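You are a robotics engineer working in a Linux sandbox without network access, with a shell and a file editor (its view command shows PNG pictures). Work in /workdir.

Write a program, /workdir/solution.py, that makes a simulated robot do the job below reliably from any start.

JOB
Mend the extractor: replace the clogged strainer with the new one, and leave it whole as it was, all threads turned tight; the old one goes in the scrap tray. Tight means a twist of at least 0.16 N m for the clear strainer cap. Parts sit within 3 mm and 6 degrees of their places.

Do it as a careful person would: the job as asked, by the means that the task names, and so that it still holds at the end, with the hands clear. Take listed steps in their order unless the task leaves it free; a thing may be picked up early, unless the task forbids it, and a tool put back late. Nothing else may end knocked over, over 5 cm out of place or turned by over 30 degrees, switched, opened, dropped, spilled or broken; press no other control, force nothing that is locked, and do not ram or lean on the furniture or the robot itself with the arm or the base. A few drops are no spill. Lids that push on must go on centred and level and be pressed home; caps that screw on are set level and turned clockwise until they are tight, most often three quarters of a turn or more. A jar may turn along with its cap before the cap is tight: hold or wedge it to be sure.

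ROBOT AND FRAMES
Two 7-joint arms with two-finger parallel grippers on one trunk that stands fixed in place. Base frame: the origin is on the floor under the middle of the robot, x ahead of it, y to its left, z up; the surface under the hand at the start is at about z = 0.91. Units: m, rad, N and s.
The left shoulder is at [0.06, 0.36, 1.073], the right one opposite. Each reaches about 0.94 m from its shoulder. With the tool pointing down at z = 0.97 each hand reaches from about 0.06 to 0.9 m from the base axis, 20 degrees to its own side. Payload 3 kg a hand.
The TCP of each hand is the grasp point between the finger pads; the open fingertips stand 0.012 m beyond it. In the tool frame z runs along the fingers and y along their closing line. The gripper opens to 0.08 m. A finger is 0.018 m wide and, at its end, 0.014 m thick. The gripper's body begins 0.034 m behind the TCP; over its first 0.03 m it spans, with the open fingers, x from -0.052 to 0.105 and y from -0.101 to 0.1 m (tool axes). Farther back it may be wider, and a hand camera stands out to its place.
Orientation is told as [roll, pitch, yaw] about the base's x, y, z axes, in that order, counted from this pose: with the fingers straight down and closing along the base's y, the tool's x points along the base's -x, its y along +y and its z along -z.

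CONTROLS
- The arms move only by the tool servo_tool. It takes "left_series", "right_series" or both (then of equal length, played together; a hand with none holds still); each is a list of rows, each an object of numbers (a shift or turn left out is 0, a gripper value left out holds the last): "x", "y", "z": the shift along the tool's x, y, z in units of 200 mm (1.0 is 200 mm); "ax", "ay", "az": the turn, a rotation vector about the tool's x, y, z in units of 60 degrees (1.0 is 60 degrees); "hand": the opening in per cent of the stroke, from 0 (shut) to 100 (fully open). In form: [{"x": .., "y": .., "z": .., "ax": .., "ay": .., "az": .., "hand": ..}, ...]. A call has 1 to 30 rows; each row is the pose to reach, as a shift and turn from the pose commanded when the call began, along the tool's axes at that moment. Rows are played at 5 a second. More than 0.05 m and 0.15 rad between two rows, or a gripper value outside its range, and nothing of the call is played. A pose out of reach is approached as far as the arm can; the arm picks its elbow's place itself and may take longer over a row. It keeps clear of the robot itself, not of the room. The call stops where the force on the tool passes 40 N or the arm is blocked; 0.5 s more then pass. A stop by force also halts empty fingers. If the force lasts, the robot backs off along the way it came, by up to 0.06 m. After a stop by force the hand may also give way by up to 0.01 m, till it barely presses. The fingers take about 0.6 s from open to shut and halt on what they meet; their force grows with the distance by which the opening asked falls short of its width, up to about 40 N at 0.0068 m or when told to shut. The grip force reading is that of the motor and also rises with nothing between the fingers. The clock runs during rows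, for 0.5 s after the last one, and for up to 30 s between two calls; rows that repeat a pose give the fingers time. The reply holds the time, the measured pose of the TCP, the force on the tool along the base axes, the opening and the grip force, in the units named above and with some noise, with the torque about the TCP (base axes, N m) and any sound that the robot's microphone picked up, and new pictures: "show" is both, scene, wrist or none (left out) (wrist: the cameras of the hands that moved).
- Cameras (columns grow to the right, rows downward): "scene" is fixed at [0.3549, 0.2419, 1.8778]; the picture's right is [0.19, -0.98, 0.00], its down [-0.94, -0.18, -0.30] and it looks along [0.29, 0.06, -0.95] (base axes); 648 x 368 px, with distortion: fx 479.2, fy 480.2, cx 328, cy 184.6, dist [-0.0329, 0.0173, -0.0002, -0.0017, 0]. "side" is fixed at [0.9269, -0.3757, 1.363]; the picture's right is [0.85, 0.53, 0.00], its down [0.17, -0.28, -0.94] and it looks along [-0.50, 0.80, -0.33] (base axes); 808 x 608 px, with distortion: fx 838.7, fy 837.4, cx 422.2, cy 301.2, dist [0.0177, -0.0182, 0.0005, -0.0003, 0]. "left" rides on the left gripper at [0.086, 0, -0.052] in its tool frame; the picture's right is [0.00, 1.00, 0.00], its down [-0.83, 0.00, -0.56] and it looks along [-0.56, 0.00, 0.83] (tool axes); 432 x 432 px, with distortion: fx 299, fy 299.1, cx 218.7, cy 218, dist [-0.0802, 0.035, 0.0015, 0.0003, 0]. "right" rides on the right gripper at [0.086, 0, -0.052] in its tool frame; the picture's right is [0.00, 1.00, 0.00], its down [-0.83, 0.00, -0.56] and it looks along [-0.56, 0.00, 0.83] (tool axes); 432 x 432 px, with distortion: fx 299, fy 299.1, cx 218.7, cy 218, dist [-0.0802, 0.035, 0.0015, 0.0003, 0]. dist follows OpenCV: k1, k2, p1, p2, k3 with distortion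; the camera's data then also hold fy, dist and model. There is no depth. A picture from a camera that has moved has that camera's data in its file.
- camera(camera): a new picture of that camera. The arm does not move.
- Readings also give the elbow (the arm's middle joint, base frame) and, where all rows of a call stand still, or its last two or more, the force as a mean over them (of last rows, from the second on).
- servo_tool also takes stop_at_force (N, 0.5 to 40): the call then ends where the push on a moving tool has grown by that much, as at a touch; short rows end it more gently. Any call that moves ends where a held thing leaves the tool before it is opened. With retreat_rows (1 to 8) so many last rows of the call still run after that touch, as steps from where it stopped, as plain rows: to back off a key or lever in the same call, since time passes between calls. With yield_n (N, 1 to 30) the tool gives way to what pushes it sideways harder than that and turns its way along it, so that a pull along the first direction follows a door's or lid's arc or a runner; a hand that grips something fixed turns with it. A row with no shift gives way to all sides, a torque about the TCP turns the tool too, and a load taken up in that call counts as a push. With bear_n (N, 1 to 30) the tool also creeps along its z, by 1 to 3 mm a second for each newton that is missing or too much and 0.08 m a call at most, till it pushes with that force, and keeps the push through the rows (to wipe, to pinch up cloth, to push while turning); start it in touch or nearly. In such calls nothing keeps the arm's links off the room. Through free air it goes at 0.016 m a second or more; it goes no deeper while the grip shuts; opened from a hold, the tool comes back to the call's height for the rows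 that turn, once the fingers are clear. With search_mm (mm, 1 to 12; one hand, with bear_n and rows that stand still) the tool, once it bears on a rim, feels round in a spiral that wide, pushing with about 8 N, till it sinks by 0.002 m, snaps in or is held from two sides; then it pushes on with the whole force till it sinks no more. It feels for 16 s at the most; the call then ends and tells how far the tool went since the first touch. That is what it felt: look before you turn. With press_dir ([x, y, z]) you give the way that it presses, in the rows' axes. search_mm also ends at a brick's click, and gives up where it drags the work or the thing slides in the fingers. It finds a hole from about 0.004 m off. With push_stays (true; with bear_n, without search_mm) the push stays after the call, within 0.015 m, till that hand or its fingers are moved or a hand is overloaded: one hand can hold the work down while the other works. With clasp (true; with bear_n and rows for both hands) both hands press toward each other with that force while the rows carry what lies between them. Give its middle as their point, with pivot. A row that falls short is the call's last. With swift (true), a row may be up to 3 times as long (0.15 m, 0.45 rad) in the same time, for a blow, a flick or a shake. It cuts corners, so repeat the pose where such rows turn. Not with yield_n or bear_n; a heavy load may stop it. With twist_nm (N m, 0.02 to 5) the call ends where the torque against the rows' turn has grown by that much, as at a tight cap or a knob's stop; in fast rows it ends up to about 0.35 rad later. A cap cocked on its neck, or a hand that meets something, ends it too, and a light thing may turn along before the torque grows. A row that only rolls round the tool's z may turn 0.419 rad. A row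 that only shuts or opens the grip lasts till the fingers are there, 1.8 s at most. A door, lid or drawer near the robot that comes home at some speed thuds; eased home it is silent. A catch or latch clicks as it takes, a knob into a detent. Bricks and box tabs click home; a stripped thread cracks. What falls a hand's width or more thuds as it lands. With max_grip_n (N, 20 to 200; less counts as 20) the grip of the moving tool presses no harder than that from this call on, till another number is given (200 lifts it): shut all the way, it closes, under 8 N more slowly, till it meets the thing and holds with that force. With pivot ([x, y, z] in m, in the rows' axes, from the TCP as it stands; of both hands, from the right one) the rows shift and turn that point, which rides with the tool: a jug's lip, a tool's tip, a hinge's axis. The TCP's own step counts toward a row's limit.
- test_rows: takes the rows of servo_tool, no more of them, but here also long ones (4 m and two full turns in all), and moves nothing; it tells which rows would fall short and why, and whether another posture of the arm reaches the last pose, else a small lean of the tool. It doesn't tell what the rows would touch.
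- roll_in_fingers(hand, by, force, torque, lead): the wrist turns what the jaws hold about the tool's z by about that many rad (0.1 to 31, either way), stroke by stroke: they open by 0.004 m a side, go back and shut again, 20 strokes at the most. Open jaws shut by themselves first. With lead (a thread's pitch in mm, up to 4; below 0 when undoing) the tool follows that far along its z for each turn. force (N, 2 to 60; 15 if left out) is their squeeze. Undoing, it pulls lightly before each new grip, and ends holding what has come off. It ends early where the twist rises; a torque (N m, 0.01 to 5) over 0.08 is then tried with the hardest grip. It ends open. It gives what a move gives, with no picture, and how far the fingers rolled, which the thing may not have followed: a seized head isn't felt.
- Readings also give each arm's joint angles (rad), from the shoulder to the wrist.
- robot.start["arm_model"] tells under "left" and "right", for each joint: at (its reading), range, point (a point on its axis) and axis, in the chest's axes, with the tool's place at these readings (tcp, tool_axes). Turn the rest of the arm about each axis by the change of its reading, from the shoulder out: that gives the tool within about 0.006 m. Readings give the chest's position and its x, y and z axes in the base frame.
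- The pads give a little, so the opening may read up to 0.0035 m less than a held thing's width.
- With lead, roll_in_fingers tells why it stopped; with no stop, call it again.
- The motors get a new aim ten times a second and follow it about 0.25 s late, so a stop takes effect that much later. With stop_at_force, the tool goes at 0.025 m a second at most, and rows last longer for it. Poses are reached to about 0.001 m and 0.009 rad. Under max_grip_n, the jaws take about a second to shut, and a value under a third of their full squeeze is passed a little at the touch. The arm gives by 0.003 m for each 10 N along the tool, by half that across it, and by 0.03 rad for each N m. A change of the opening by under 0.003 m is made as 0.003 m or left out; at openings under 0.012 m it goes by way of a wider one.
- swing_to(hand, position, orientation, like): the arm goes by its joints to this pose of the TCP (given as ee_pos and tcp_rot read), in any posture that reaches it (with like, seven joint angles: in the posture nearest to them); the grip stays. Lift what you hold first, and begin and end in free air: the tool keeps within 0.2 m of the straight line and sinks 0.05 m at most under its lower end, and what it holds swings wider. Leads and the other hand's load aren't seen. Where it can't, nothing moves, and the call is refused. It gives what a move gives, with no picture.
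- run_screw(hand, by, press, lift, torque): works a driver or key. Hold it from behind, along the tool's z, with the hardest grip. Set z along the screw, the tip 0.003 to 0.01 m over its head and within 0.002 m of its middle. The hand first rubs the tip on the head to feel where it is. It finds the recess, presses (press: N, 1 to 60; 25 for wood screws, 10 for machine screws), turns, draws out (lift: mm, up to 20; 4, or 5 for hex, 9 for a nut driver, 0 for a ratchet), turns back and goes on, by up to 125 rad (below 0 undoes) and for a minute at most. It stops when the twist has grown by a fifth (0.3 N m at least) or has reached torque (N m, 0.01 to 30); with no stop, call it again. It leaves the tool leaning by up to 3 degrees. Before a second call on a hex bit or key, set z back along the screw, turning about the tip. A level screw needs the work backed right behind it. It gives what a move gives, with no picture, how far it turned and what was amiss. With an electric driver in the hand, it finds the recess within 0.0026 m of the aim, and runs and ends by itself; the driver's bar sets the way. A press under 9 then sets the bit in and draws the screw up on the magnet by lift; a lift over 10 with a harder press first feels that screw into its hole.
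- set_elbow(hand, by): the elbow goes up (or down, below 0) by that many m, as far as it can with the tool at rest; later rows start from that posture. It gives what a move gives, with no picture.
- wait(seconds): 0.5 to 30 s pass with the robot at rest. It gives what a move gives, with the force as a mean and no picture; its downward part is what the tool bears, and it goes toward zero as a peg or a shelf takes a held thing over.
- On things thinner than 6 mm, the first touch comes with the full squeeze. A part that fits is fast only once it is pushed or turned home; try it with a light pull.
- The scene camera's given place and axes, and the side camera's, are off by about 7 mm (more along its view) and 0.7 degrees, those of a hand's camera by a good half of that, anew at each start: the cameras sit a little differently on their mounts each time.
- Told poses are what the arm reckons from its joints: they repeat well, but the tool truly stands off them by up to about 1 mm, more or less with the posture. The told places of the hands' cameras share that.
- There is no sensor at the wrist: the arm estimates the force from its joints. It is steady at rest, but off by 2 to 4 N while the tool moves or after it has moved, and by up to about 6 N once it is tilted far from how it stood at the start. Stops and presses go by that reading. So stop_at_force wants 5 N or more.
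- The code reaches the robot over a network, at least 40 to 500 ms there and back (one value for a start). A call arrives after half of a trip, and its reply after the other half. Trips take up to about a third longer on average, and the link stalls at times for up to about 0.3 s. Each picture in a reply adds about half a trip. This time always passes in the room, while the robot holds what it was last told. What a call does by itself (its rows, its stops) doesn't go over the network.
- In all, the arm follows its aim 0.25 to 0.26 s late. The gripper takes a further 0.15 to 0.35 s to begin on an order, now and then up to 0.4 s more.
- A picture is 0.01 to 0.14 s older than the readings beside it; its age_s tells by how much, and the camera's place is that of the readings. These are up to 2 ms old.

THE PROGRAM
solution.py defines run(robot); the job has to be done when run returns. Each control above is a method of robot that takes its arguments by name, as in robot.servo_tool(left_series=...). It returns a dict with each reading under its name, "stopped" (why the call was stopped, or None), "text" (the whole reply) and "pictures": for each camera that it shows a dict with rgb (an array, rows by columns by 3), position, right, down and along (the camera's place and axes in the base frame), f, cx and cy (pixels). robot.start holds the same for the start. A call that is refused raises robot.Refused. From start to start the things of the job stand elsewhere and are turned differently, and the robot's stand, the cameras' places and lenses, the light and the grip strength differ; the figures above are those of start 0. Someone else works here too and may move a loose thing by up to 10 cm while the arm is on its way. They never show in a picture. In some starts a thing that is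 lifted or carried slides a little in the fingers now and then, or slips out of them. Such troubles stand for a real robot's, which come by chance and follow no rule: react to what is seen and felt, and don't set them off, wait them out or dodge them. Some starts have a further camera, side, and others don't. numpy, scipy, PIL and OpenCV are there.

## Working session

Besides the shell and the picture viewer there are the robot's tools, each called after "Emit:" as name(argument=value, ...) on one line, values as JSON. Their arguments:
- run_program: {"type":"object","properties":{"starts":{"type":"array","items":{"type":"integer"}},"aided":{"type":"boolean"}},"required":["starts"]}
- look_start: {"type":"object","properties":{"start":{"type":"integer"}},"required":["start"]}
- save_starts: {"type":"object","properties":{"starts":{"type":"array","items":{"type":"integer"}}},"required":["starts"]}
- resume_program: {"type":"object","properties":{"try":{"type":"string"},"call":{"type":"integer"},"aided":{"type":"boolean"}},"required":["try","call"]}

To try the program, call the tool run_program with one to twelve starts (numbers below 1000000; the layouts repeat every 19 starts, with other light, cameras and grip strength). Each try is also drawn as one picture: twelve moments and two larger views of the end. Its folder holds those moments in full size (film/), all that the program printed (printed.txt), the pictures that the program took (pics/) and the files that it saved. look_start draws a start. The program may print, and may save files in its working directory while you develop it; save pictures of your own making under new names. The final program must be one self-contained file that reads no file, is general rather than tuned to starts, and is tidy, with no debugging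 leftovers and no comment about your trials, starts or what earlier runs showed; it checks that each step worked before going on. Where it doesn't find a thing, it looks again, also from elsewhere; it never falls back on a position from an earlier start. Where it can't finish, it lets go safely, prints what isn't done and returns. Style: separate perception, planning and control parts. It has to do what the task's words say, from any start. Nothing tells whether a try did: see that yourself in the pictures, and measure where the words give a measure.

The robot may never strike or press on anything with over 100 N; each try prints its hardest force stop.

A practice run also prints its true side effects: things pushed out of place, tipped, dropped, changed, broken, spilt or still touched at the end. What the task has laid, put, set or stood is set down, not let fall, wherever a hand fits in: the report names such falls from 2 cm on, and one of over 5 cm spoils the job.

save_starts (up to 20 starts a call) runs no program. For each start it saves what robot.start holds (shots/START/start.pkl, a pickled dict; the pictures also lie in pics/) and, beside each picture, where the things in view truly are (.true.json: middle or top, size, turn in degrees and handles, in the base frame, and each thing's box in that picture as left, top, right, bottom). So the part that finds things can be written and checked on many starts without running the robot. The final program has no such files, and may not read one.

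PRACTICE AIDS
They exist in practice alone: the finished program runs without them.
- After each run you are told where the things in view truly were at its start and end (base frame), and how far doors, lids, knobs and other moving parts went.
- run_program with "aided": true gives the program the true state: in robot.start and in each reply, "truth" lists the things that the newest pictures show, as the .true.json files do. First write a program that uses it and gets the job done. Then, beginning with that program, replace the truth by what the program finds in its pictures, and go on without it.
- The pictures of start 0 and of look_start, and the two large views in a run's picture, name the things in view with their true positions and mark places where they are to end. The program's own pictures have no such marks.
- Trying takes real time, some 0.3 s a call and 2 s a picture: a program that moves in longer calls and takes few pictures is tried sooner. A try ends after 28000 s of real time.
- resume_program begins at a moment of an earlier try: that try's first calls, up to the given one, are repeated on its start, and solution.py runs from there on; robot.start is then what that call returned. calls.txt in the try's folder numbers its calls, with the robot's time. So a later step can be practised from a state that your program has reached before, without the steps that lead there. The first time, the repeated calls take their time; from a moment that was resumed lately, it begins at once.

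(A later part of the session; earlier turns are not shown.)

Emit:
run_program(starts=[541,542,543,544,545,546,547,548,549,550], aided=false)

```text
start 541: the program ran to its end; ended at 465 s after 226 calls; force stops 0; side effects: none; picture: runs/063_start541/film.png
truly, at the start (base frame, m): strainer middle [0.563, 0.304, 0.938], turned -124.0 degrees; clear strainer cap middle [0.68, 0.442, 1.02], turned -90.0 degrees; clogged strainer middle [0.68, 0.442, 1.013], turned -90.0 degrees; scrap top [0.661, 0.31, 0.914], turned -105.0 degrees
truly, at the end (base frame, m): strainer middle [0.681, 0.441, 1.013], turned -124.0 degrees; clear strainer cap middle [0.68, 0.442, 1.02], turned -38.0 degrees; clogged strainer middle [0.657, 0.308, 0.942], turned -96.0 degrees; scrap top [0.661, 0.31, 0.914], turned -105.0 degrees; extractor middle [0.68, 0.485, 0.964], turned -90.0 degrees; scrap tray middle [0.661, 0.31, 0.922], turned -105.0 degrees; top wide drawer middle [0.721, 0.275, 0.752], slid to 0.0 (shut 0.0, open 0.42); kitchen scale middle [1.05, 0.47, 0.919], turned -90.0 degrees
truly, parts that move: kitchen scale tare button slides from 0 (shut) to 2 (open) mm: -0 at the start, -0 to -0 on the way, -0 at the end; top wide drawer slides from 0 (shut) to 420 (open) mm: 0 at the start, 0 to 0 on the way, 0 at the end; middle wide drawer slides from 0 (shut) to 420 (open) mm: 0 at the start, 0 to 0 on the way, 0 at the end
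The extractor is mended.

start 542: the program ran to its end; ended at 481 s after 230 calls; force stops 0; side effects: none; picture: runs/063_start542/film.png
truly, at the start (base frame, m): strainer middle [0.515, 0.299, 0.938], turned -125.0 degrees; clear strainer cap middle [0.63, 0.442, 1.02], turned -90.0 degrees; clogged strainer middle [0.63, 0.442, 1.013], turned -90.0 degrees; scrap top [0.645, 0.305, 0.914], turned -90.0 degrees; extractor middle [0.63, 0.485, 0.964], turned -90.0 degrees; scrap tray middle [0.645, 0.305, 0.922], turned -90.0 degrees; dirty beaker middle [0.78, -0.04, 0.946], turned -30.0 degrees
truly, at the end (base frame, m): strainer middle [0.632, 0.442, 1.013], turned -124.0 degrees; clear strainer cap middle [0.63, 0.442, 1.02], turned -40.0 degrees; clogged strainer middle [0.642, 0.303, 0.942], turned -85.0 degrees; scrap top [0.645, 0.305, 0.914], turned -90.0 degrees; extractor middle [0.63, 0.485, 0.964], turned -90.0 degrees; scrap tray middle [0.645, 0.305, 0.922], turned -90.0 degrees; medium measuring cylinder middle [0.95, 0.23, 1.01], turned -90.0 degrees; top wide drawer middle [0.672, 0.275, 0.752], slid to 0.0 (shut 0.0, open 0.42); kitchen scale middle [1.0, 0.47, 0.919], turned -90.0 degrees
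truly, parts that move: kitchen scale tare button slides from 0 (shut) to 2 (open) mm: -0 at the start, -0 to -0 on the way, -0 at the end; top wide drawer slides from 0 (shut) to 420 (open) mm: 0 at the start, 0 to 0 on the way, 0 at the end; middle wide drawer slides from 0 (shut) to 420 (open) mm: 0 at the start, 0 to 0 on the way, 0 at the end
The extractor is mended.

start 543: the program ran to its end; ended at 582 s after 271 calls; force stops 0; side effects: ex cap on the floor; picture: runs/063_start543/film.png
truly, at the start (base frame, m): strainer middle [0.622, 0.25, 0.938], turned -68.0 degrees; clear strainer cap middle [0.73, 0.392, 1.02], turned -90.0 degrees; clogged strainer middle [0.73, 0.392, 1.013], turned -90.0 degrees; scrap top [0.73, 0.256, 0.914], turned 46.0 degrees; extractor middle [0.73, 0.435, 0.964], turned -90.0 degrees; scrap tray middle [0.73, 0.256, 0.922], turned 46.0 degrees
truly, at the end (base frame, m): strainer middle [0.731, 0.392, 1.013], turned -68.0 degrees; clear strainer cap middle [0.557, 0.217, 0.025], turned 24.0 degrees; clogged strainer middle [0.729, 0.254, 0.942], turned -85.0 degrees; scrap top [0.73, 0.256, 0.914], turned 46.0 degrees; scrap tray middle [0.73, 0.256, 0.922], turned 46.0 degrees; dirty beaker middle [0.88, -0.09, 0.946], turned -30.0 degrees; medium measuring cylinder middle [1.05, 0.18, 1.01], turned -90.0 degrees; extractor middle [0.73, 0.435, 0.964], turned -90.0 degrees; kitchen scale tare button middle [1.014, 0.365, 0.929], slid to -0.0 (shut 0.0, open 0.002); top wide drawer middle [0.772, 0.225, 0.752], slid to 0.0 (shut 0.0, open 0.42)
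truly, parts that move: kitchen scale tare button slides from 0 (shut) to 2 (open) mm: -0 at the start, -0 to -0 on the way, -0 at the end; top wide drawer slides from 0 (shut) to 420 (open) mm: 0 at the start, 0 to 0 on the way, 0 at the end; middle wide drawer slides from 0 (shut) to 420 (open) mm: 0 at the start, 0 to 0 on the way, 0 at the end
Setback: the arm stopped: stopped in row 15 (left hand): the held thing left the tool; the commanded pose is now the measured one.
Setback: the cap was not found.
Setback: the cap was not found.
Setback: the cap was not found.
Not done: screwing the cap on.

start 544: the program ran to its end; ended at 359 s after 185 calls; force stops 0; side effects: pressed on wallx- with the arm or base; picture: runs/063_start544/film.png
truly, at the start (base frame, m): strainer middle [0.309, 0.481, 0.938], turned 180.0 degrees; clear strainer cap middle [0.43, 0.492, 1.02], turned -90.0 degrees; clogged strainer middle [0.43, 0.492, 1.013], turned -90.0 degrees; scrap top [0.311, 0.337, 0.914], turned -158.0 degrees; dirty beaker middle [0.58, 0.01, 0.946], turned -30.0 degrees; extractor middle [0.43, 0.535, 0.964], turned -90.0 degrees; scrap tray middle [0.311, 0.337, 0.922], turned -158.0 degrees; medium measuring cylinder middle [0.75, 0.28, 1.01], turned -90.0 degrees
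truly, at the end (base frame, m): strainer middle [0.309, 0.481, 0.938], turned 180.0 degrees; clear strainer cap middle [0.461, 0.364, 0.935], turned -50.0 degrees; clogged strainer middle [0.557, 0.408, 0.938], turned -139.0 degrees; scrap top [0.311, 0.337, 0.914], turned -158.0 degrees; extractor middle [0.43, 0.535, 0.964], turned -90.0 degrees; kitchen scale tare button middle [0.714, 0.465, 0.929], slid to -0.0 (shut 0.0, open 0.002); medium measuring cylinder middle [0.75, 0.28, 1.01], turned -90.0 degrees; scrap tray middle [0.311, 0.337, 0.922], turned -158.0 degrees; kitchen scale middle [0.8, 0.52, 0.919], turned -90.0 degrees; reagent bottle cap middle [0.9, 0.26, 1.04], turned -98.0 degrees; red-capped buffer bottle middle [0.9, 0.26, 0.979], turned -98.0 degrees; dirty beaker middle [0.58, 0.01, 0.946], turned -30.0 degrees
truly, parts that move: kitchen scale tare button slides from 0 (shut) to 2 (open) mm: -0 at the start, -0 to -0 on the way, -0 at the end
Setback: the cap was not seen well enough.
Setback: the arm stopped: stopped in row 4 (left hand): the arm was blocked (forearm on something outside); the commanded pose is now the measured one.
Setback: the arm stopped: stopped in row 6 (left hand): the arm was blocked (forearm on something outside); the commanded pose is now the measured one.
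Setback: the arm stopped: stopped in row 3 (left hand): the arm was blocked (forearm on something outside); the commanded pose is now the measured one.
Setback: the arm stopped: stopped in row 6 (left hand): the arm was blocked (forearm on something outside); the commanded pose is now the measured one.
Setback: the arm stopped: stopped in row 11 (left hand): the arm was blocked (forearm on something outside); the commanded pose is now the measured one.
Not done: putting the clogged strainer in the tray; putting the new strainer in; screwing the cap on.

start 545: the program ran to its end; ended at 496 s after 233 calls; force stops 0; side effects: none; picture: runs/063_start545/film.png
truly, at the start (base frame, m): strainer middle [0.606, 0.339, 0.938], turned 9.0 degrees; clear strainer cap middle [0.73, 0.392, 1.02], turned -90.0 degrees; clogged strainer middle [0.73, 0.392, 1.013], turned -90.0 degrees; scrap top [0.745, 0.255, 0.914], turned -90.0 degrees
truly, at the end (base frame, m): strainer middle [0.731, 0.391, 1.013], turned 8.0 degrees; clear strainer cap middle [0.73, 0.391, 1.02], turned -38.0 degrees; clogged strainer middle [0.744, 0.255, 0.942], turned -85.0 degrees; scrap top [0.745, 0.255, 0.914], turned -90.0 degrees; extractor middle [0.73, 0.434, 0.964], turned -90.0 degrees; scrap tray middle [0.745, 0.255, 0.922], turned -90.0 degrees; kitchen scale tare button middle [1.014, 0.365, 0.929], slid to -0.0 (shut 0.0, open 0.002); medium measuring cylinder middle [1.05, 0.18, 1.01], turned -90.0 degrees; top wide drawer middle [0.771, 0.225, 0.752], slid to 0.0 (shut 0.0, open 0.42); kitchen scale middle [1.1, 0.42, 0.919], turned -90.0 degrees
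truly, parts that move: kitchen scale tare button slides from 0 (shut) to 2 (open) mm: -0 at the start, -0 to -0 on the way, -0 at the end; top wide drawer slides from 0 (shut) to 420 (open) mm: 0 at the start, 0 to 0 on the way, 0 at the end; middle wide drawer slides from 0 (shut) to 420 (open) mm: 0 at the start, 0 to 0 on the way, 0 at the end
The extractor is mended.

start 546: the program ran to its end; ended at 546 s after 245 calls; force stops 0; side effects: none; picture: runs/063_start546/film.png
truly, at the start (base frame, m): strainer middle [0.599, 0.389, 0.938], turned 163.0 degrees; clear strainer cap middle [0.73, 0.392, 1.02], turned -90.0 degrees; clogged strainer middle [0.73, 0.392, 1.013], turned -90.0 degrees; scrap top [0.676, 0.235, 0.914], turned 107.0 degrees; scrap tray middle [0.676, 0.235, 0.922], turned 107.0 degrees; dirty beaker middle [0.88, -0.09, 0.946], turned -30.0 degrees
truly, at the end (base frame, m): strainer middle [0.728, 0.391, 1.013], turned 175.0 degrees; clear strainer cap middle [0.728, 0.391, 1.02], turned -39.0 degrees; clogged strainer middle [0.672, 0.233, 0.942], turned -131.0 degrees; scrap top [0.676, 0.235, 0.914], turned 107.0 degrees; extractor middle [0.729, 0.434, 0.964], turned -91.0 degrees; scrap tray middle [0.676, 0.235, 0.922], turned 107.0 degrees; medium measuring cylinder middle [1.05, 0.18, 1.01], turned -90.0 degrees; top wide drawer middle [0.772, 0.225, 0.752], slid to 0.0 (shut 0.0, open 0.42); kitchen scale middle [1.1, 0.42, 0.919], turned -90.0 degrees
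truly, parts that move: kitchen scale tare button slides from 0 (shut) to 2 (open) mm: -0 at the start, -0 to -0 on the way, -0 at the end; top wide drawer slides from 0 (shut) to 420 (open) mm: 0 at the start, 0 to 0 on the way, 0 at the end; middle wide drawer slides from 0 (shut) to 420 (open) mm: 0 at the start, 0 to 0 on the way, 0 at the end
The extractor is mended.

start 547: the program ran to its end; ended at 474 s after 248 calls; force stops 0; side effects: none; picture: runs/063_start547/film.png
truly, at the start (base frame, m): strainer middle [0.615, 0.213, 0.938], turned 26.0 degrees; clear strainer cap middle [0.63, 0.392, 1.02], turned -90.0 degrees; clogged strainer middle [0.63, 0.392, 1.013], turned -90.0 degrees; scrap top [0.506, 0.198, 0.914], turned 84.0 degrees; scrap tray middle [0.506, 0.198, 0.922], turned 84.0 degrees; dirty beaker middle [0.78, -0.09, 0.946], turned -30.0 degrees; extractor middle [0.63, 0.435, 0.964], turned -90.0 degrees
truly, at the end (base frame, m): strainer middle [0.628, 0.391, 1.013], turned 25.0 degrees; clear strainer cap middle [0.63, 0.391, 1.02], turned -36.0 degrees; clogged strainer middle [0.503, 0.197, 0.942], turned -131.0 degrees; scrap top [0.506, 0.198, 0.914], turned 84.0 degrees; extractor middle [0.63, 0.434, 0.964], turned -90.0 degrees; scrap tray middle [0.506, 0.198, 0.922], turned 84.0 degrees; medium measuring cylinder middle [0.95, 0.18, 1.01], turned -90.0 degrees; top wide drawer middle [0.672, 0.225, 0.752], slid to 0.0 (shut 0.0, open 0.42); kitchen scale middle [1.0, 0.42, 0.919], turned -90.0 degrees
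truly, parts that move: kitchen scale tare button slides from 0 (shut) to 2 (open) mm: -0 at the start, -0 to -0 on the way, -0 at the end; top wide drawer slides from 0 (shut) to 420 (open) mm: 0 at the start, 0 to 0 on the way, 0 at the end; middle wide drawer slides from 0 (shut) to 420 (open) mm: 0 at the start, 0 to 0 on the way, 0 at the end
The extractor is mended.

start 548: the program ran to its end; ended at 471 s after 232 calls; force stops 0; side effects: none; picture: runs/063_start548/film.png
truly, at the start (base frame, m): strainer middle [0.611, 0.323, 0.938], turned 108.0 degrees; clear strainer cap middle [0.73, 0.392, 1.02], turned -90.0 degrees; clogged strainer middle [0.73, 0.392, 1.013], turned -90.0 degrees; scrap top [0.716, 0.255, 0.914], turned 116.0 degrees; scrap tray middle [0.716, 0.255, 0.922], turned 116.0 degrees; dirty beaker middle [0.88, -0.09, 0.946], turned -30.0 degrees
truly, at the end (base frame, m): strainer middle [0.729, 0.392, 1.013], turned 104.0 degrees; clear strainer cap middle [0.729, 0.392, 1.02], turned -27.0 degrees; clogged strainer middle [0.714, 0.252, 0.942], turned -117.0 degrees; scrap top [0.716, 0.255, 0.914], turned 116.0 degrees; extractor middle [0.729, 0.435, 0.964], turned -90.0 degrees; scrap tray middle [0.716, 0.255, 0.922], turned 116.0 degrees; kitchen scale tare button middle [1.014, 0.365, 0.929], slid to -0.0 (shut 0.0, open 0.002); medium measuring cylinder middle [1.05, 0.18, 1.01], turned -90.0 degrees; top wide drawer middle [0.771, 0.225, 0.752], slid to 0.0 (shut 0.0, open 0.42); kitchen scale middle [1.1, 0.42, 0.919], turned -90.0 degrees
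truly, parts that move: kitchen scale tare button slides from 0 (shut) to 2 (open) mm: -0 at the start, -0 to -0 on the way, -0 at the end; top wide drawer slides from 0 (shut) to 420 (open) mm: 0 at the start, 0 to 0 on the way, 0 at the end; middle wide drawer slides from 0 (shut) to 420 (open) mm: 0 at the start, 0 to 0 on the way, 0 at the end
The extractor is mended.

start 549: the program ran to its end; ended at 481 s after 256 calls; force stops 0; side effects: none; picture: runs/063_start549/film.png
truly, at the start (base frame, m): strainer middle [0.612, 0.44, 0.938], turned -13.0 degrees; clear strainer cap middle [0.73, 0.392, 1.02], turned -90.0 degrees; clogged strainer middle [0.73, 0.392, 1.013], turned -90.0 degrees; scrap top [0.601, 0.272, 0.914], turned -174.0 degrees; scrap tray middle [0.601, 0.272, 0.922], turned -174.0 degrees
truly, at the end (base frame, m): strainer middle [0.728, 0.391, 1.013], turned -1.0 degrees; clear strainer cap middle [0.728, 0.391, 1.021], turned -22.0 degrees; clogged strainer middle [0.598, 0.272, 0.942], turned -132.0 degrees; scrap top [0.601, 0.272, 0.914], turned -174.0 degrees; extractor middle [0.729, 0.434, 0.964], turned -91.0 degrees; scrap tray middle [0.601, 0.272, 0.922], turned -174.0 degrees; medium measuring cylinder middle [1.05, 0.18, 1.01], turned -90.0 degrees; top wide drawer middle [0.772, 0.225, 0.752], slid to 0.0 (shut 0.0, open 0.42); kitchen scale middle [1.1, 0.42, 0.919], turned -90.0 degrees
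truly, parts that move: kitchen scale tare button slides from 0 (shut) to 2 (open) mm: -0 at the start, -0 to -0 on the way, -0 at the end; top wide drawer slides from 0 (shut) to 420 (open) mm: 0 at the start, 0 to 0 on the way, 0 at the end; middle wide drawer slides from 0 (shut) to 420 (open) mm: 0 at the start, 0 to 0 on the way, 0 at the end
The extractor is mended.

start 550: the program ran to its end; ended at 645 s after 289 calls; force stops 0; side effects: none; picture: runs/063_start550/film.png
truly, at the start (base frame, m): strainer middle [0.693, 0.141, 0.938], turned 97.0 degrees; clear strainer cap middle [0.73, 0.392, 1.02], turned -90.0 degrees; clogged strainer middle [0.73, 0.392, 1.013], turned -90.0 degrees; scrap top [0.699, 0.247, 0.914], turned -155.0 degrees
truly, at the end (base frame, m): strainer middle [0.729, 0.392, 1.013], turned 133.0 degrees; clear strainer cap middle [0.729, 0.391, 1.02], turned -56.0 degrees; clogged strainer middle [0.699, 0.244, 0.942], turned -115.0 degrees; scrap top [0.699, 0.247, 0.914], turned -155.0 degrees; extractor middle [0.729, 0.434, 0.964], turned -91.0 degrees; scrap tray middle [0.699, 0.247, 0.922], turned -155.0 degrees; kitchen scale tare button middle [1.014, 0.365, 0.929], slid to -0.0 (shut 0.0, open 0.002); medium measuring cylinder middle [1.05, 0.18, 1.01], turned -90.0 degrees; top wide drawer middle [0.772, 0.225, 0.752], slid to 0.0 (shut 0.0, open 0.42); kitchen scale middle [1.1, 0.42, 0.919], turned -90.0 degrees
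truly, parts that move: kitchen scale tare button slides from 0 (shut) to 2 (open) mm: -0 at the start, -0 to -0 on the way, -0 at the end; top wide drawer slides from 0 (shut) to 420 (open) mm: 0 at the start, 0 to 0 on the way, 0 at the end; middle wide drawer slides from 0 (shut) to 420 (open) mm: 0 at the start, 0 to 0 on the way, 0 at the end
Setback: the arm stopped: stopped in row 2 (left hand): the held thing left the tool; the commanded pose is now the measured one.
Setback: the arm stopped: stopped in row 1 (left hand): the held thing left the tool; the commanded pose is now the measured one.
The extractor is mended.
```

```bash
cd /workdir; cp solution.py dev/sol_063_trace.py; cut -c1-260 runs/063_start544/log.txt | grep -v -E "free_spots|regrip_cap|cap_is_free" | sed 's/the commanded pose.*\[\]//' | head -70
```

```text
   0.0 find_extractor  -> Footprint(xy=array([0.4437, 0.5012]), yaw=np.float64(3.072))  (0s)
   6.1 find_extractor  -> Footprint(xy=array([0.3292, 0.5127]), yaw=np.float64(0.0))  (0s)
  11.7   unwind [ 0.09 -0.91 -0.46  2.61 -0.37  1.4  -1.44] -> [-0.23 -0.83 -0.22  2.62 -0.17  1.34 -1.64] P([0.3297 0.5122 1.1303] y-1.30 p0.01) None
  30.6   unwind [-1.1  -0.91  0.45  2.61  0.35  1.4   0.96] -> [-0.77 -0.82  0.2   2.62  0.15  1.34  1.17] P([0.3291 0.513  1.1302] y1.84 p0.00) None
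  34.5 fit_near flange with cap -> S(0.11 [0.3459 0.4904 1.0082] tilt 0 az 117)  (1s)
  34.5 calibrate_mount  -> [2: [-0.0006  0.001   0.0071  0.0009 -0.0017  0.0048] S(0.11 [0.3464 0.4902 1.0075] tilt 0 az 0)]  (4s)
  40.1 recover  -> None | P([0.3299 0.5119 1.0851] y1.30 p0.00) w 0.0802 F [ 0.1 -0.2  0.4] Tz 0.20  (3s)
  40.1 find_extractor  -> Footprint(xy=array([0.427 , 0.4923]), yaw=np.float64(1.6))  (0s)
  45.5 find_extractor  -> Footprint(xy=array([0.4168, 0.4934]), yaw=np.float64(1.4450000000000003))  (0s)
  69.0 fit_near flange with cap -> S(0.83 [0.4293 0.4921 1.0156] tilt 0 az -178)  (1s)
  69.0 calibrate_mount  -> [2: [-0.0007  0.0011  0.0058  0.0016  0.0004 -0.0008] S(0.83 [0.4293 0.4921 1.0158] tilt 0 az 0)]  (2s)
  69.0 turn_extractor  -> Footprint(xy=array([0.4293, 0.4921]), yaw=np.float64(1.55))  (0s)
  78.8 find_tray  -> Footprint(xy=array([0.3101, 0.3383]), yaw=np.float64(0.373))  (0s)
  78.8 search_part new strainer -> [2: S(0.86 [0.3085 0.4823 0.9381] tilt 0 az -164) S(0.66 [0.7604 0.2811 0.9383] tilt 0 az -77)]  (1s)
  78.8 first_reached  -> P([0.4293 0.4921 1.0288] y1.50 p0.00) | P([0.3315 0.2719 1.2206] y0.00 p0.11) w 0.0802 F [0.2 1.8 0.1] Tz 0.09  (2s)
  85.5 fit_near cap -> S(0.69 [0.4292 0.4919 1.0209] tilt 0 az -165)  (0s)
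  87.8 fit_near cap -> S(0.68 [0.4293 0.4917 1.0213] tilt 0 az -150)  (0s)
  96.6 fit_near cap -> S(0.61 [0.4291 0.491  1.0208] tilt 0 az 166)  (0s)
 100.4 grip cap -> None | P([0.4295 0.4907 1.029 ] y1.50 p-0.00) w 0.0490 F [ 0.8 -1.5  0.1] Tz -0.02 hold -0.0009 0.0077 -0.002 foot 0.0855 (5s)
 212.1 lift  -> None | P([0.4296 0.4911 1.0755] y1.50 p-0.01) w 0.0494 F [-0.1  1.5 -1.7] Tz -0.09 hold 0.0000 0.0080 0.000 foot 0.1317 (5s)
 212.1 set_down_poses cap -> [44: P([0.4613 0.3641 0.9438] y1.30 p0.00) P([0.5573 0.4081 0.9438] y0.10 p0.00)]  (1s)
 212.1 first_reached  -> P([0.4613 0.3641 0.9438] y1.30 p0.00) | P([0.4296 0.4911 1.0755] y1.50 p-0.01) w 0.0494 F [-0.1  1.5 -1.7] Tz -0.09 hold 0.0000 0.0080 0.000 foot 0.1317 (1s)
 224.3 fit_held cap -> S(0.56 [0.4598 0.3646 0.9683] tilt 1 az 58)  (1s)
 224.3 check_hold  -> view | P([0.4609 0.3642 0.9772] y1.30 p0.00) w 0.0494 F [-0.8  1.7 -0.4] Tz 0.11 hold 0.0000 0.0080 0.000 foot 0.0334 (2s)
 231.9   stop stopped in row 19 (left hand): the force on the tool changed by as much as was asked;  P([0.4611 0.3636 0.9448] y1.30 p-0.01) [-0.6  2.1  1.1]
 231.9 lower  -> 0.0010 | P([0.4611 0.3636 0.9448] y1.30 p-0.01) w 0.0494 F [-0.6  2.1  1.1] Tz 0.24 hold 0.0000 0.0080 0.000 foot 0.0010 (26s)
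 233.5 fit_near cap -> S(0.67 [0.46   0.3632 0.9367] tilt 0 az -142)  (0s)
 235.2 release  -> None | P([0.4612 0.3638 0.9995] y1.30 p-0.00) w 0.0733 F [-1.2  1.6 -1. ] Tz 0.00  (3s)
 235.2 fit_near cap -> S(0.80 [0.4603 0.3636 0.9357] tilt 0 az -16)  (0s)
 235.2 first_reached  -> P([0.4293 0.4921 1.0308] y0.90 p0.00) | P([0.4612 0.3638 0.9995] y1.30 p-0.00) w 0.0733 F [-1.2  1.6 -1. ] Tz 0.00  (1s)
 238.2   unwind [-0.53 -0.55  0.45  2.4   0.24  1.25  1.08] -> [-0.19 -0.5   0.16  2.41  0.08  1.22  1.22] P([0.4615 0.3641 1.1314] y1.30 p-0.01) None
 242.6 fit_near clogged strainer -> S(0.70 [0.4283 0.4912 1.0141] tilt 0 az 14)  (0s)
 244.8 fit_near clogged strainer -> S(0.54 [0.428  0.4911 1.0141] tilt 0 az 8)  (0s)
 253.8 fit_near clogged strainer -> S(0.50 [0.4294 0.4926 1.0133] tilt 0 az 57)  (0s)
 258.3 grip clogged strainer -> None | P([0.428 0.491 1.031] y0.90 p-0.00) w 0.0266 F [-0.4 -0.4 -0.4] Tz 0.00 hold -0.0001 0.0169 -0.002 foot 0.0753 (4s)
 262.1 lift  -> None | P([0.4285 0.4913 1.0652] y0.90 p-0.00) w 0.0266 F [-0.5  0.1 -2.7] Tz 0.02 hold -0.0001 0.0169 -0.002 foot 0.1095 (4s)
 262.1 set_down_poses clogged strainer -> [17: P([0.31   0.3383 0.9597] y0.20 p-0.00) P([0.31   0.3384 0.9597] y-0.10 p-0.00)]  (0s)
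 262.1 first_reached  -> P([0.31   0.3383 0.9597] y0.20 p-0.00) | P([0.4285 0.4913 1.0652] y0.90 p-0.00) w 0.0266 F [-0.5  0.1 -2.7] Tz 0.02 hold -0.0001 0.0169 -0.002 foot 0.1095 (0s)
 274.6 fit_held clogged strainer -> S(0.62 [0.3119 0.3383 0.9858] tilt 1 az 33)  (1s)
 274.6 check_hold  -> view | P([0.3097 0.3381 1.004 ] y0.20 p0.00) w 0.0266 F [-1.   0.3  0.6] Tz 0.04 hold -0.0022 0.0182 -0.012 foot 0.0471 (1s)
 274.6 find_tray  -> Footprint(xy=array([0.3063, 0.3365]), yaw=np.float64(0.40900000000000003))  (0s)
 274.6 set_down_poses clogged strainer -> [17: P([0.304  0.336  0.9609] y0.20 p-0.01) P([0.3039 0.3367 0.9609] y-0.10 p-0.01)]  (0s)
 274.6 first_reached  -> P([0.304  0.336  0.9609] y0.20 p-0.01) | P([0.3097 0.3381 1.004 ] y0.20 p0.00) w 0.0266 F [-1.   0.3  0.6] Tz 0.04 hold -0.0022 0.0182 -0.012 foot 0.0471 (1s)
 277.1   stop stopped in row 4 (left hand): the arm was blocked (forearm on something outside);  P([0.3047 0.3374 0.9939] y0.20 p-0.01) [-0.6 -2.  -0.7]
 277.1 lower SETBACK the arm stopped: stopped in row 4 (left hand): the arm was blocked (forearm on something outside); the commanded pose is now the measured one
 279.3 recover  -> None | P([0.3047 0.3378 0.9947] y0.20 p-0.01) w 0.0266 F [-0.3 -1.5 -1.4] Tz -0.05 hold -0.0022 0.0182 -0.012 foot 0.0378 (2s)
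 282.2   stop stopped in row 3 (left hand): the arm was blocked (forearm on something outside);  P([0.3045 0.3385 1.0181] y0.21 p-0.01) [-0.3 -0.8 -2.2]
 282.2 set_down_poses clogged strainer -> [17: P([0.304  0.336  0.9609] y0.20 p-0.01) P([0.3039 0.3367 0.9609] y-0.10 p-0.01)]  (0s)
 282.2 first_reached  -> P([0.3041 0.3374 0.9609] y-0.40 p-0.01) | P([0.3045 0.3385 1.0181] y0.21 p-0.01) w 0.0266 F [-0.3 -0.8 -2.2] Tz 0.08 hold -0.0022 0.0182 -0.012 foot 0.0612 (0s)
 284.4   stop stopped in row 6 (left hand): the arm was blocked (forearm on something outside);  P([0.304  0.3387 1.0051] y-0.07 p-0.01) [ 0.3 -0.6 -0.9]
 286.6 recover  -> None | P([0.304  0.3387 1.0051] y-0.07 p-0.01) w 0.0266 F [ 0.4 -0.6 -0.8] Tz 0.10 hold -0.0022 0.0182 -0.012 foot 0.0482 (2s)
 288.5   stop stopped in row 3 (left hand): the arm was blocked (forearm on something outside);  P([0.304  0.3393 1.0253] y-0.06 p-0.01) [ 0.2 -0.2 -1.1]
 288.5 set_down_poses clogged strainer -> [17: P([0.304  0.336  0.9609] y0.20 p-0.01) P([0.3039 0.3367 0.9609] y-0.10 p-0.01)]  (0s)
 288.5 first_reached  -> P([0.3047 0.3348 0.9609] y0.80 p-0.01) | P([0.304  0.3393 1.0253] y-0.06 p-0.01) w 0.0266 F [ 0.2 -0.2 -1.1] Tz 0.07 hold -0.0022 0.0182 -0.012 foot 0.0684 (0s)
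 292.3 fit_held clogged strainer -> S(0.61 [0.3058 0.3371 0.9872] tilt 0 az -146)  (1s)
 292.3 check_hold  -> view | P([0.3047 0.3347 1.0049] y0.79 p-0.01) w 0.0266 F [-0.8 -0.9  0.5] Tz -0.06 hold -0.0022 0.0182 -0.012 foot 0.0480 (1s)
 292.3 find_tray  -> Footprint(xy=array([0.3093, 0.3348]), yaw=np.float64(0.382))  (0s)
 292.3 set_down_poses clogged strainer -> [17: P([0.3069 0.3343 0.9609] y0.20 p-0.01) P([0.3069 0.3351 0.9609] y-0.10 p-0.01)]  (0s)
 292.3 first_reached  -> P([0.3076 0.3331 0.9609] y0.80 p-0.01) | P([0.3047 0.3347 1.0049] y0.79 p-0.01) w 0.0266 F [-0.8 -0.9  0.5] Tz -0.06 hold -0.0022 0.0182 -0.012 foot 0.0480 (1s)
 294.9   stop stopped in row 3 (left hand): the arm was blocked (forearm on something outside);  P([0.3058 0.3357 0.9947] y0.80 p-0.01) [ 0.4 -0.2  0.7]
 294.9 lower SETBACK the arm stopped: stopped in row 3 (left hand): the arm was blocked (forearm on something outside); the commanded pose is now the measured one
 297.2 recover  -> None | P([0.3057 0.3356 0.9948] y0.80 p-0.01) w 0.0266 F [ 0.4 -0.3  0.7] Tz 0.10 hold -0.0022 0.0182 -0.012 foot 0.0379 (2s)
 299.5   stop stopped in row 3 (left hand): the arm was blocked (forearm on something outside);  P([0.3055 0.3366 1.0188] y0.80 p-0.01) [ 0.7 -1.6  0. ]
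 299.5 set_down_poses clogged strainer -> [17: P([0.3069 0.3343 0.9609] y0.20 p-0.01) P([0.3069 0.3351 0.9609] y-0.10 p-0.01)]  (0s)
 299.5 first_reached  -> P([0.308  0.3368 0.9609] y-1.00 p-0.01) | P([0.3055 0.3366 1.0188] y0.80 p-0.01) w 0.0266 F [ 0.7 -1.6  0. ] Tz 0.09 hold -0.0022 0.0182 -0.012 foot 0.0619 (0s)
 303.6   stop stopped in row 6 (left hand): the arm was blocked (forearm on something outside);  P([0.3044 0.3385 1.0021] y0.46 p-0.01) [-1.1  0.3  1.3]
 305.8 recover  -> None | P([0.3045 0.3384 1.0021] y0.46 p-0.01) w 0.0266 F [-0.9 -0.1  0.9] Tz -0.06 hold -0.0022 0.0182 -0.012 foot 0.0452 (2s)
 309.3   stop stopped in row 3 (left hand): the arm was blocked (forearm on something outside);  P([0.3035 0.3399 1.1315] y0.42 p0.01) [ 1.6 -0.6 -1.7]
 309.3 set_down_poses clogged strainer -> [17: P([0.3069 0.3343 0.9609] y0.20 p-0.01) P([0.3069 0.3351 0.9609] y-0.10 p-0.01)]  (0s)
 309.3 first_reached  -> P([0.3089 0.3324 0.9609] y1.40 p-0.01) | P([0.3035 0.3399 1.1315] y0.42 p0.01) w 0.0266 F [ 1.6 -0.6 -1.7] Tz -0.17 hold -0.0022 0.0182 -0.012 foot 0.1746 (0s)
```

View /workdir/runs/063_start544/film.png

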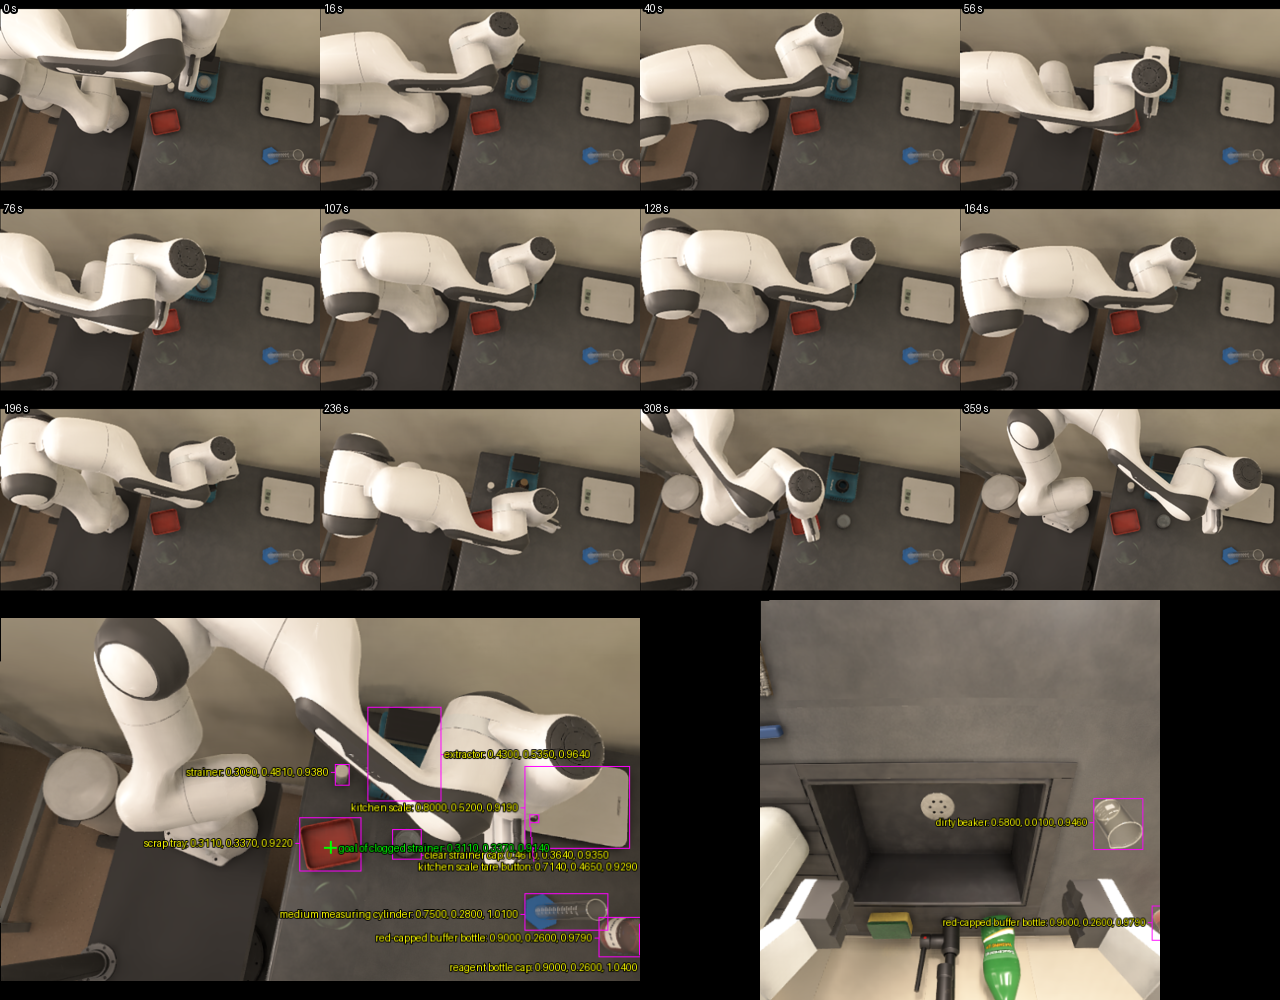

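```bash
cd /workdir && ls && wc -l src/*.py && ls -d */ | head -50
```

```text
build.py
dev
log.txt
mont.py
mont2.py
mt.py
pics
runs
shots
solution.py
src
start0
summ.py
v
  187 src/p0_head.py
   73 src/p1_view.py
  158 src/p2_outline.py
  122 src/p3_scene.py
  159 src/p4_find.py
   66 src/p5_calibrate.py
  351 src/p6_plan.py
  131 src/p7_arm.py
  242 src/p8_hand.py
  325 src/p9_job.py
 1814 total
dev/
pics/
runs/
shots/
src/
start0/
v/
```

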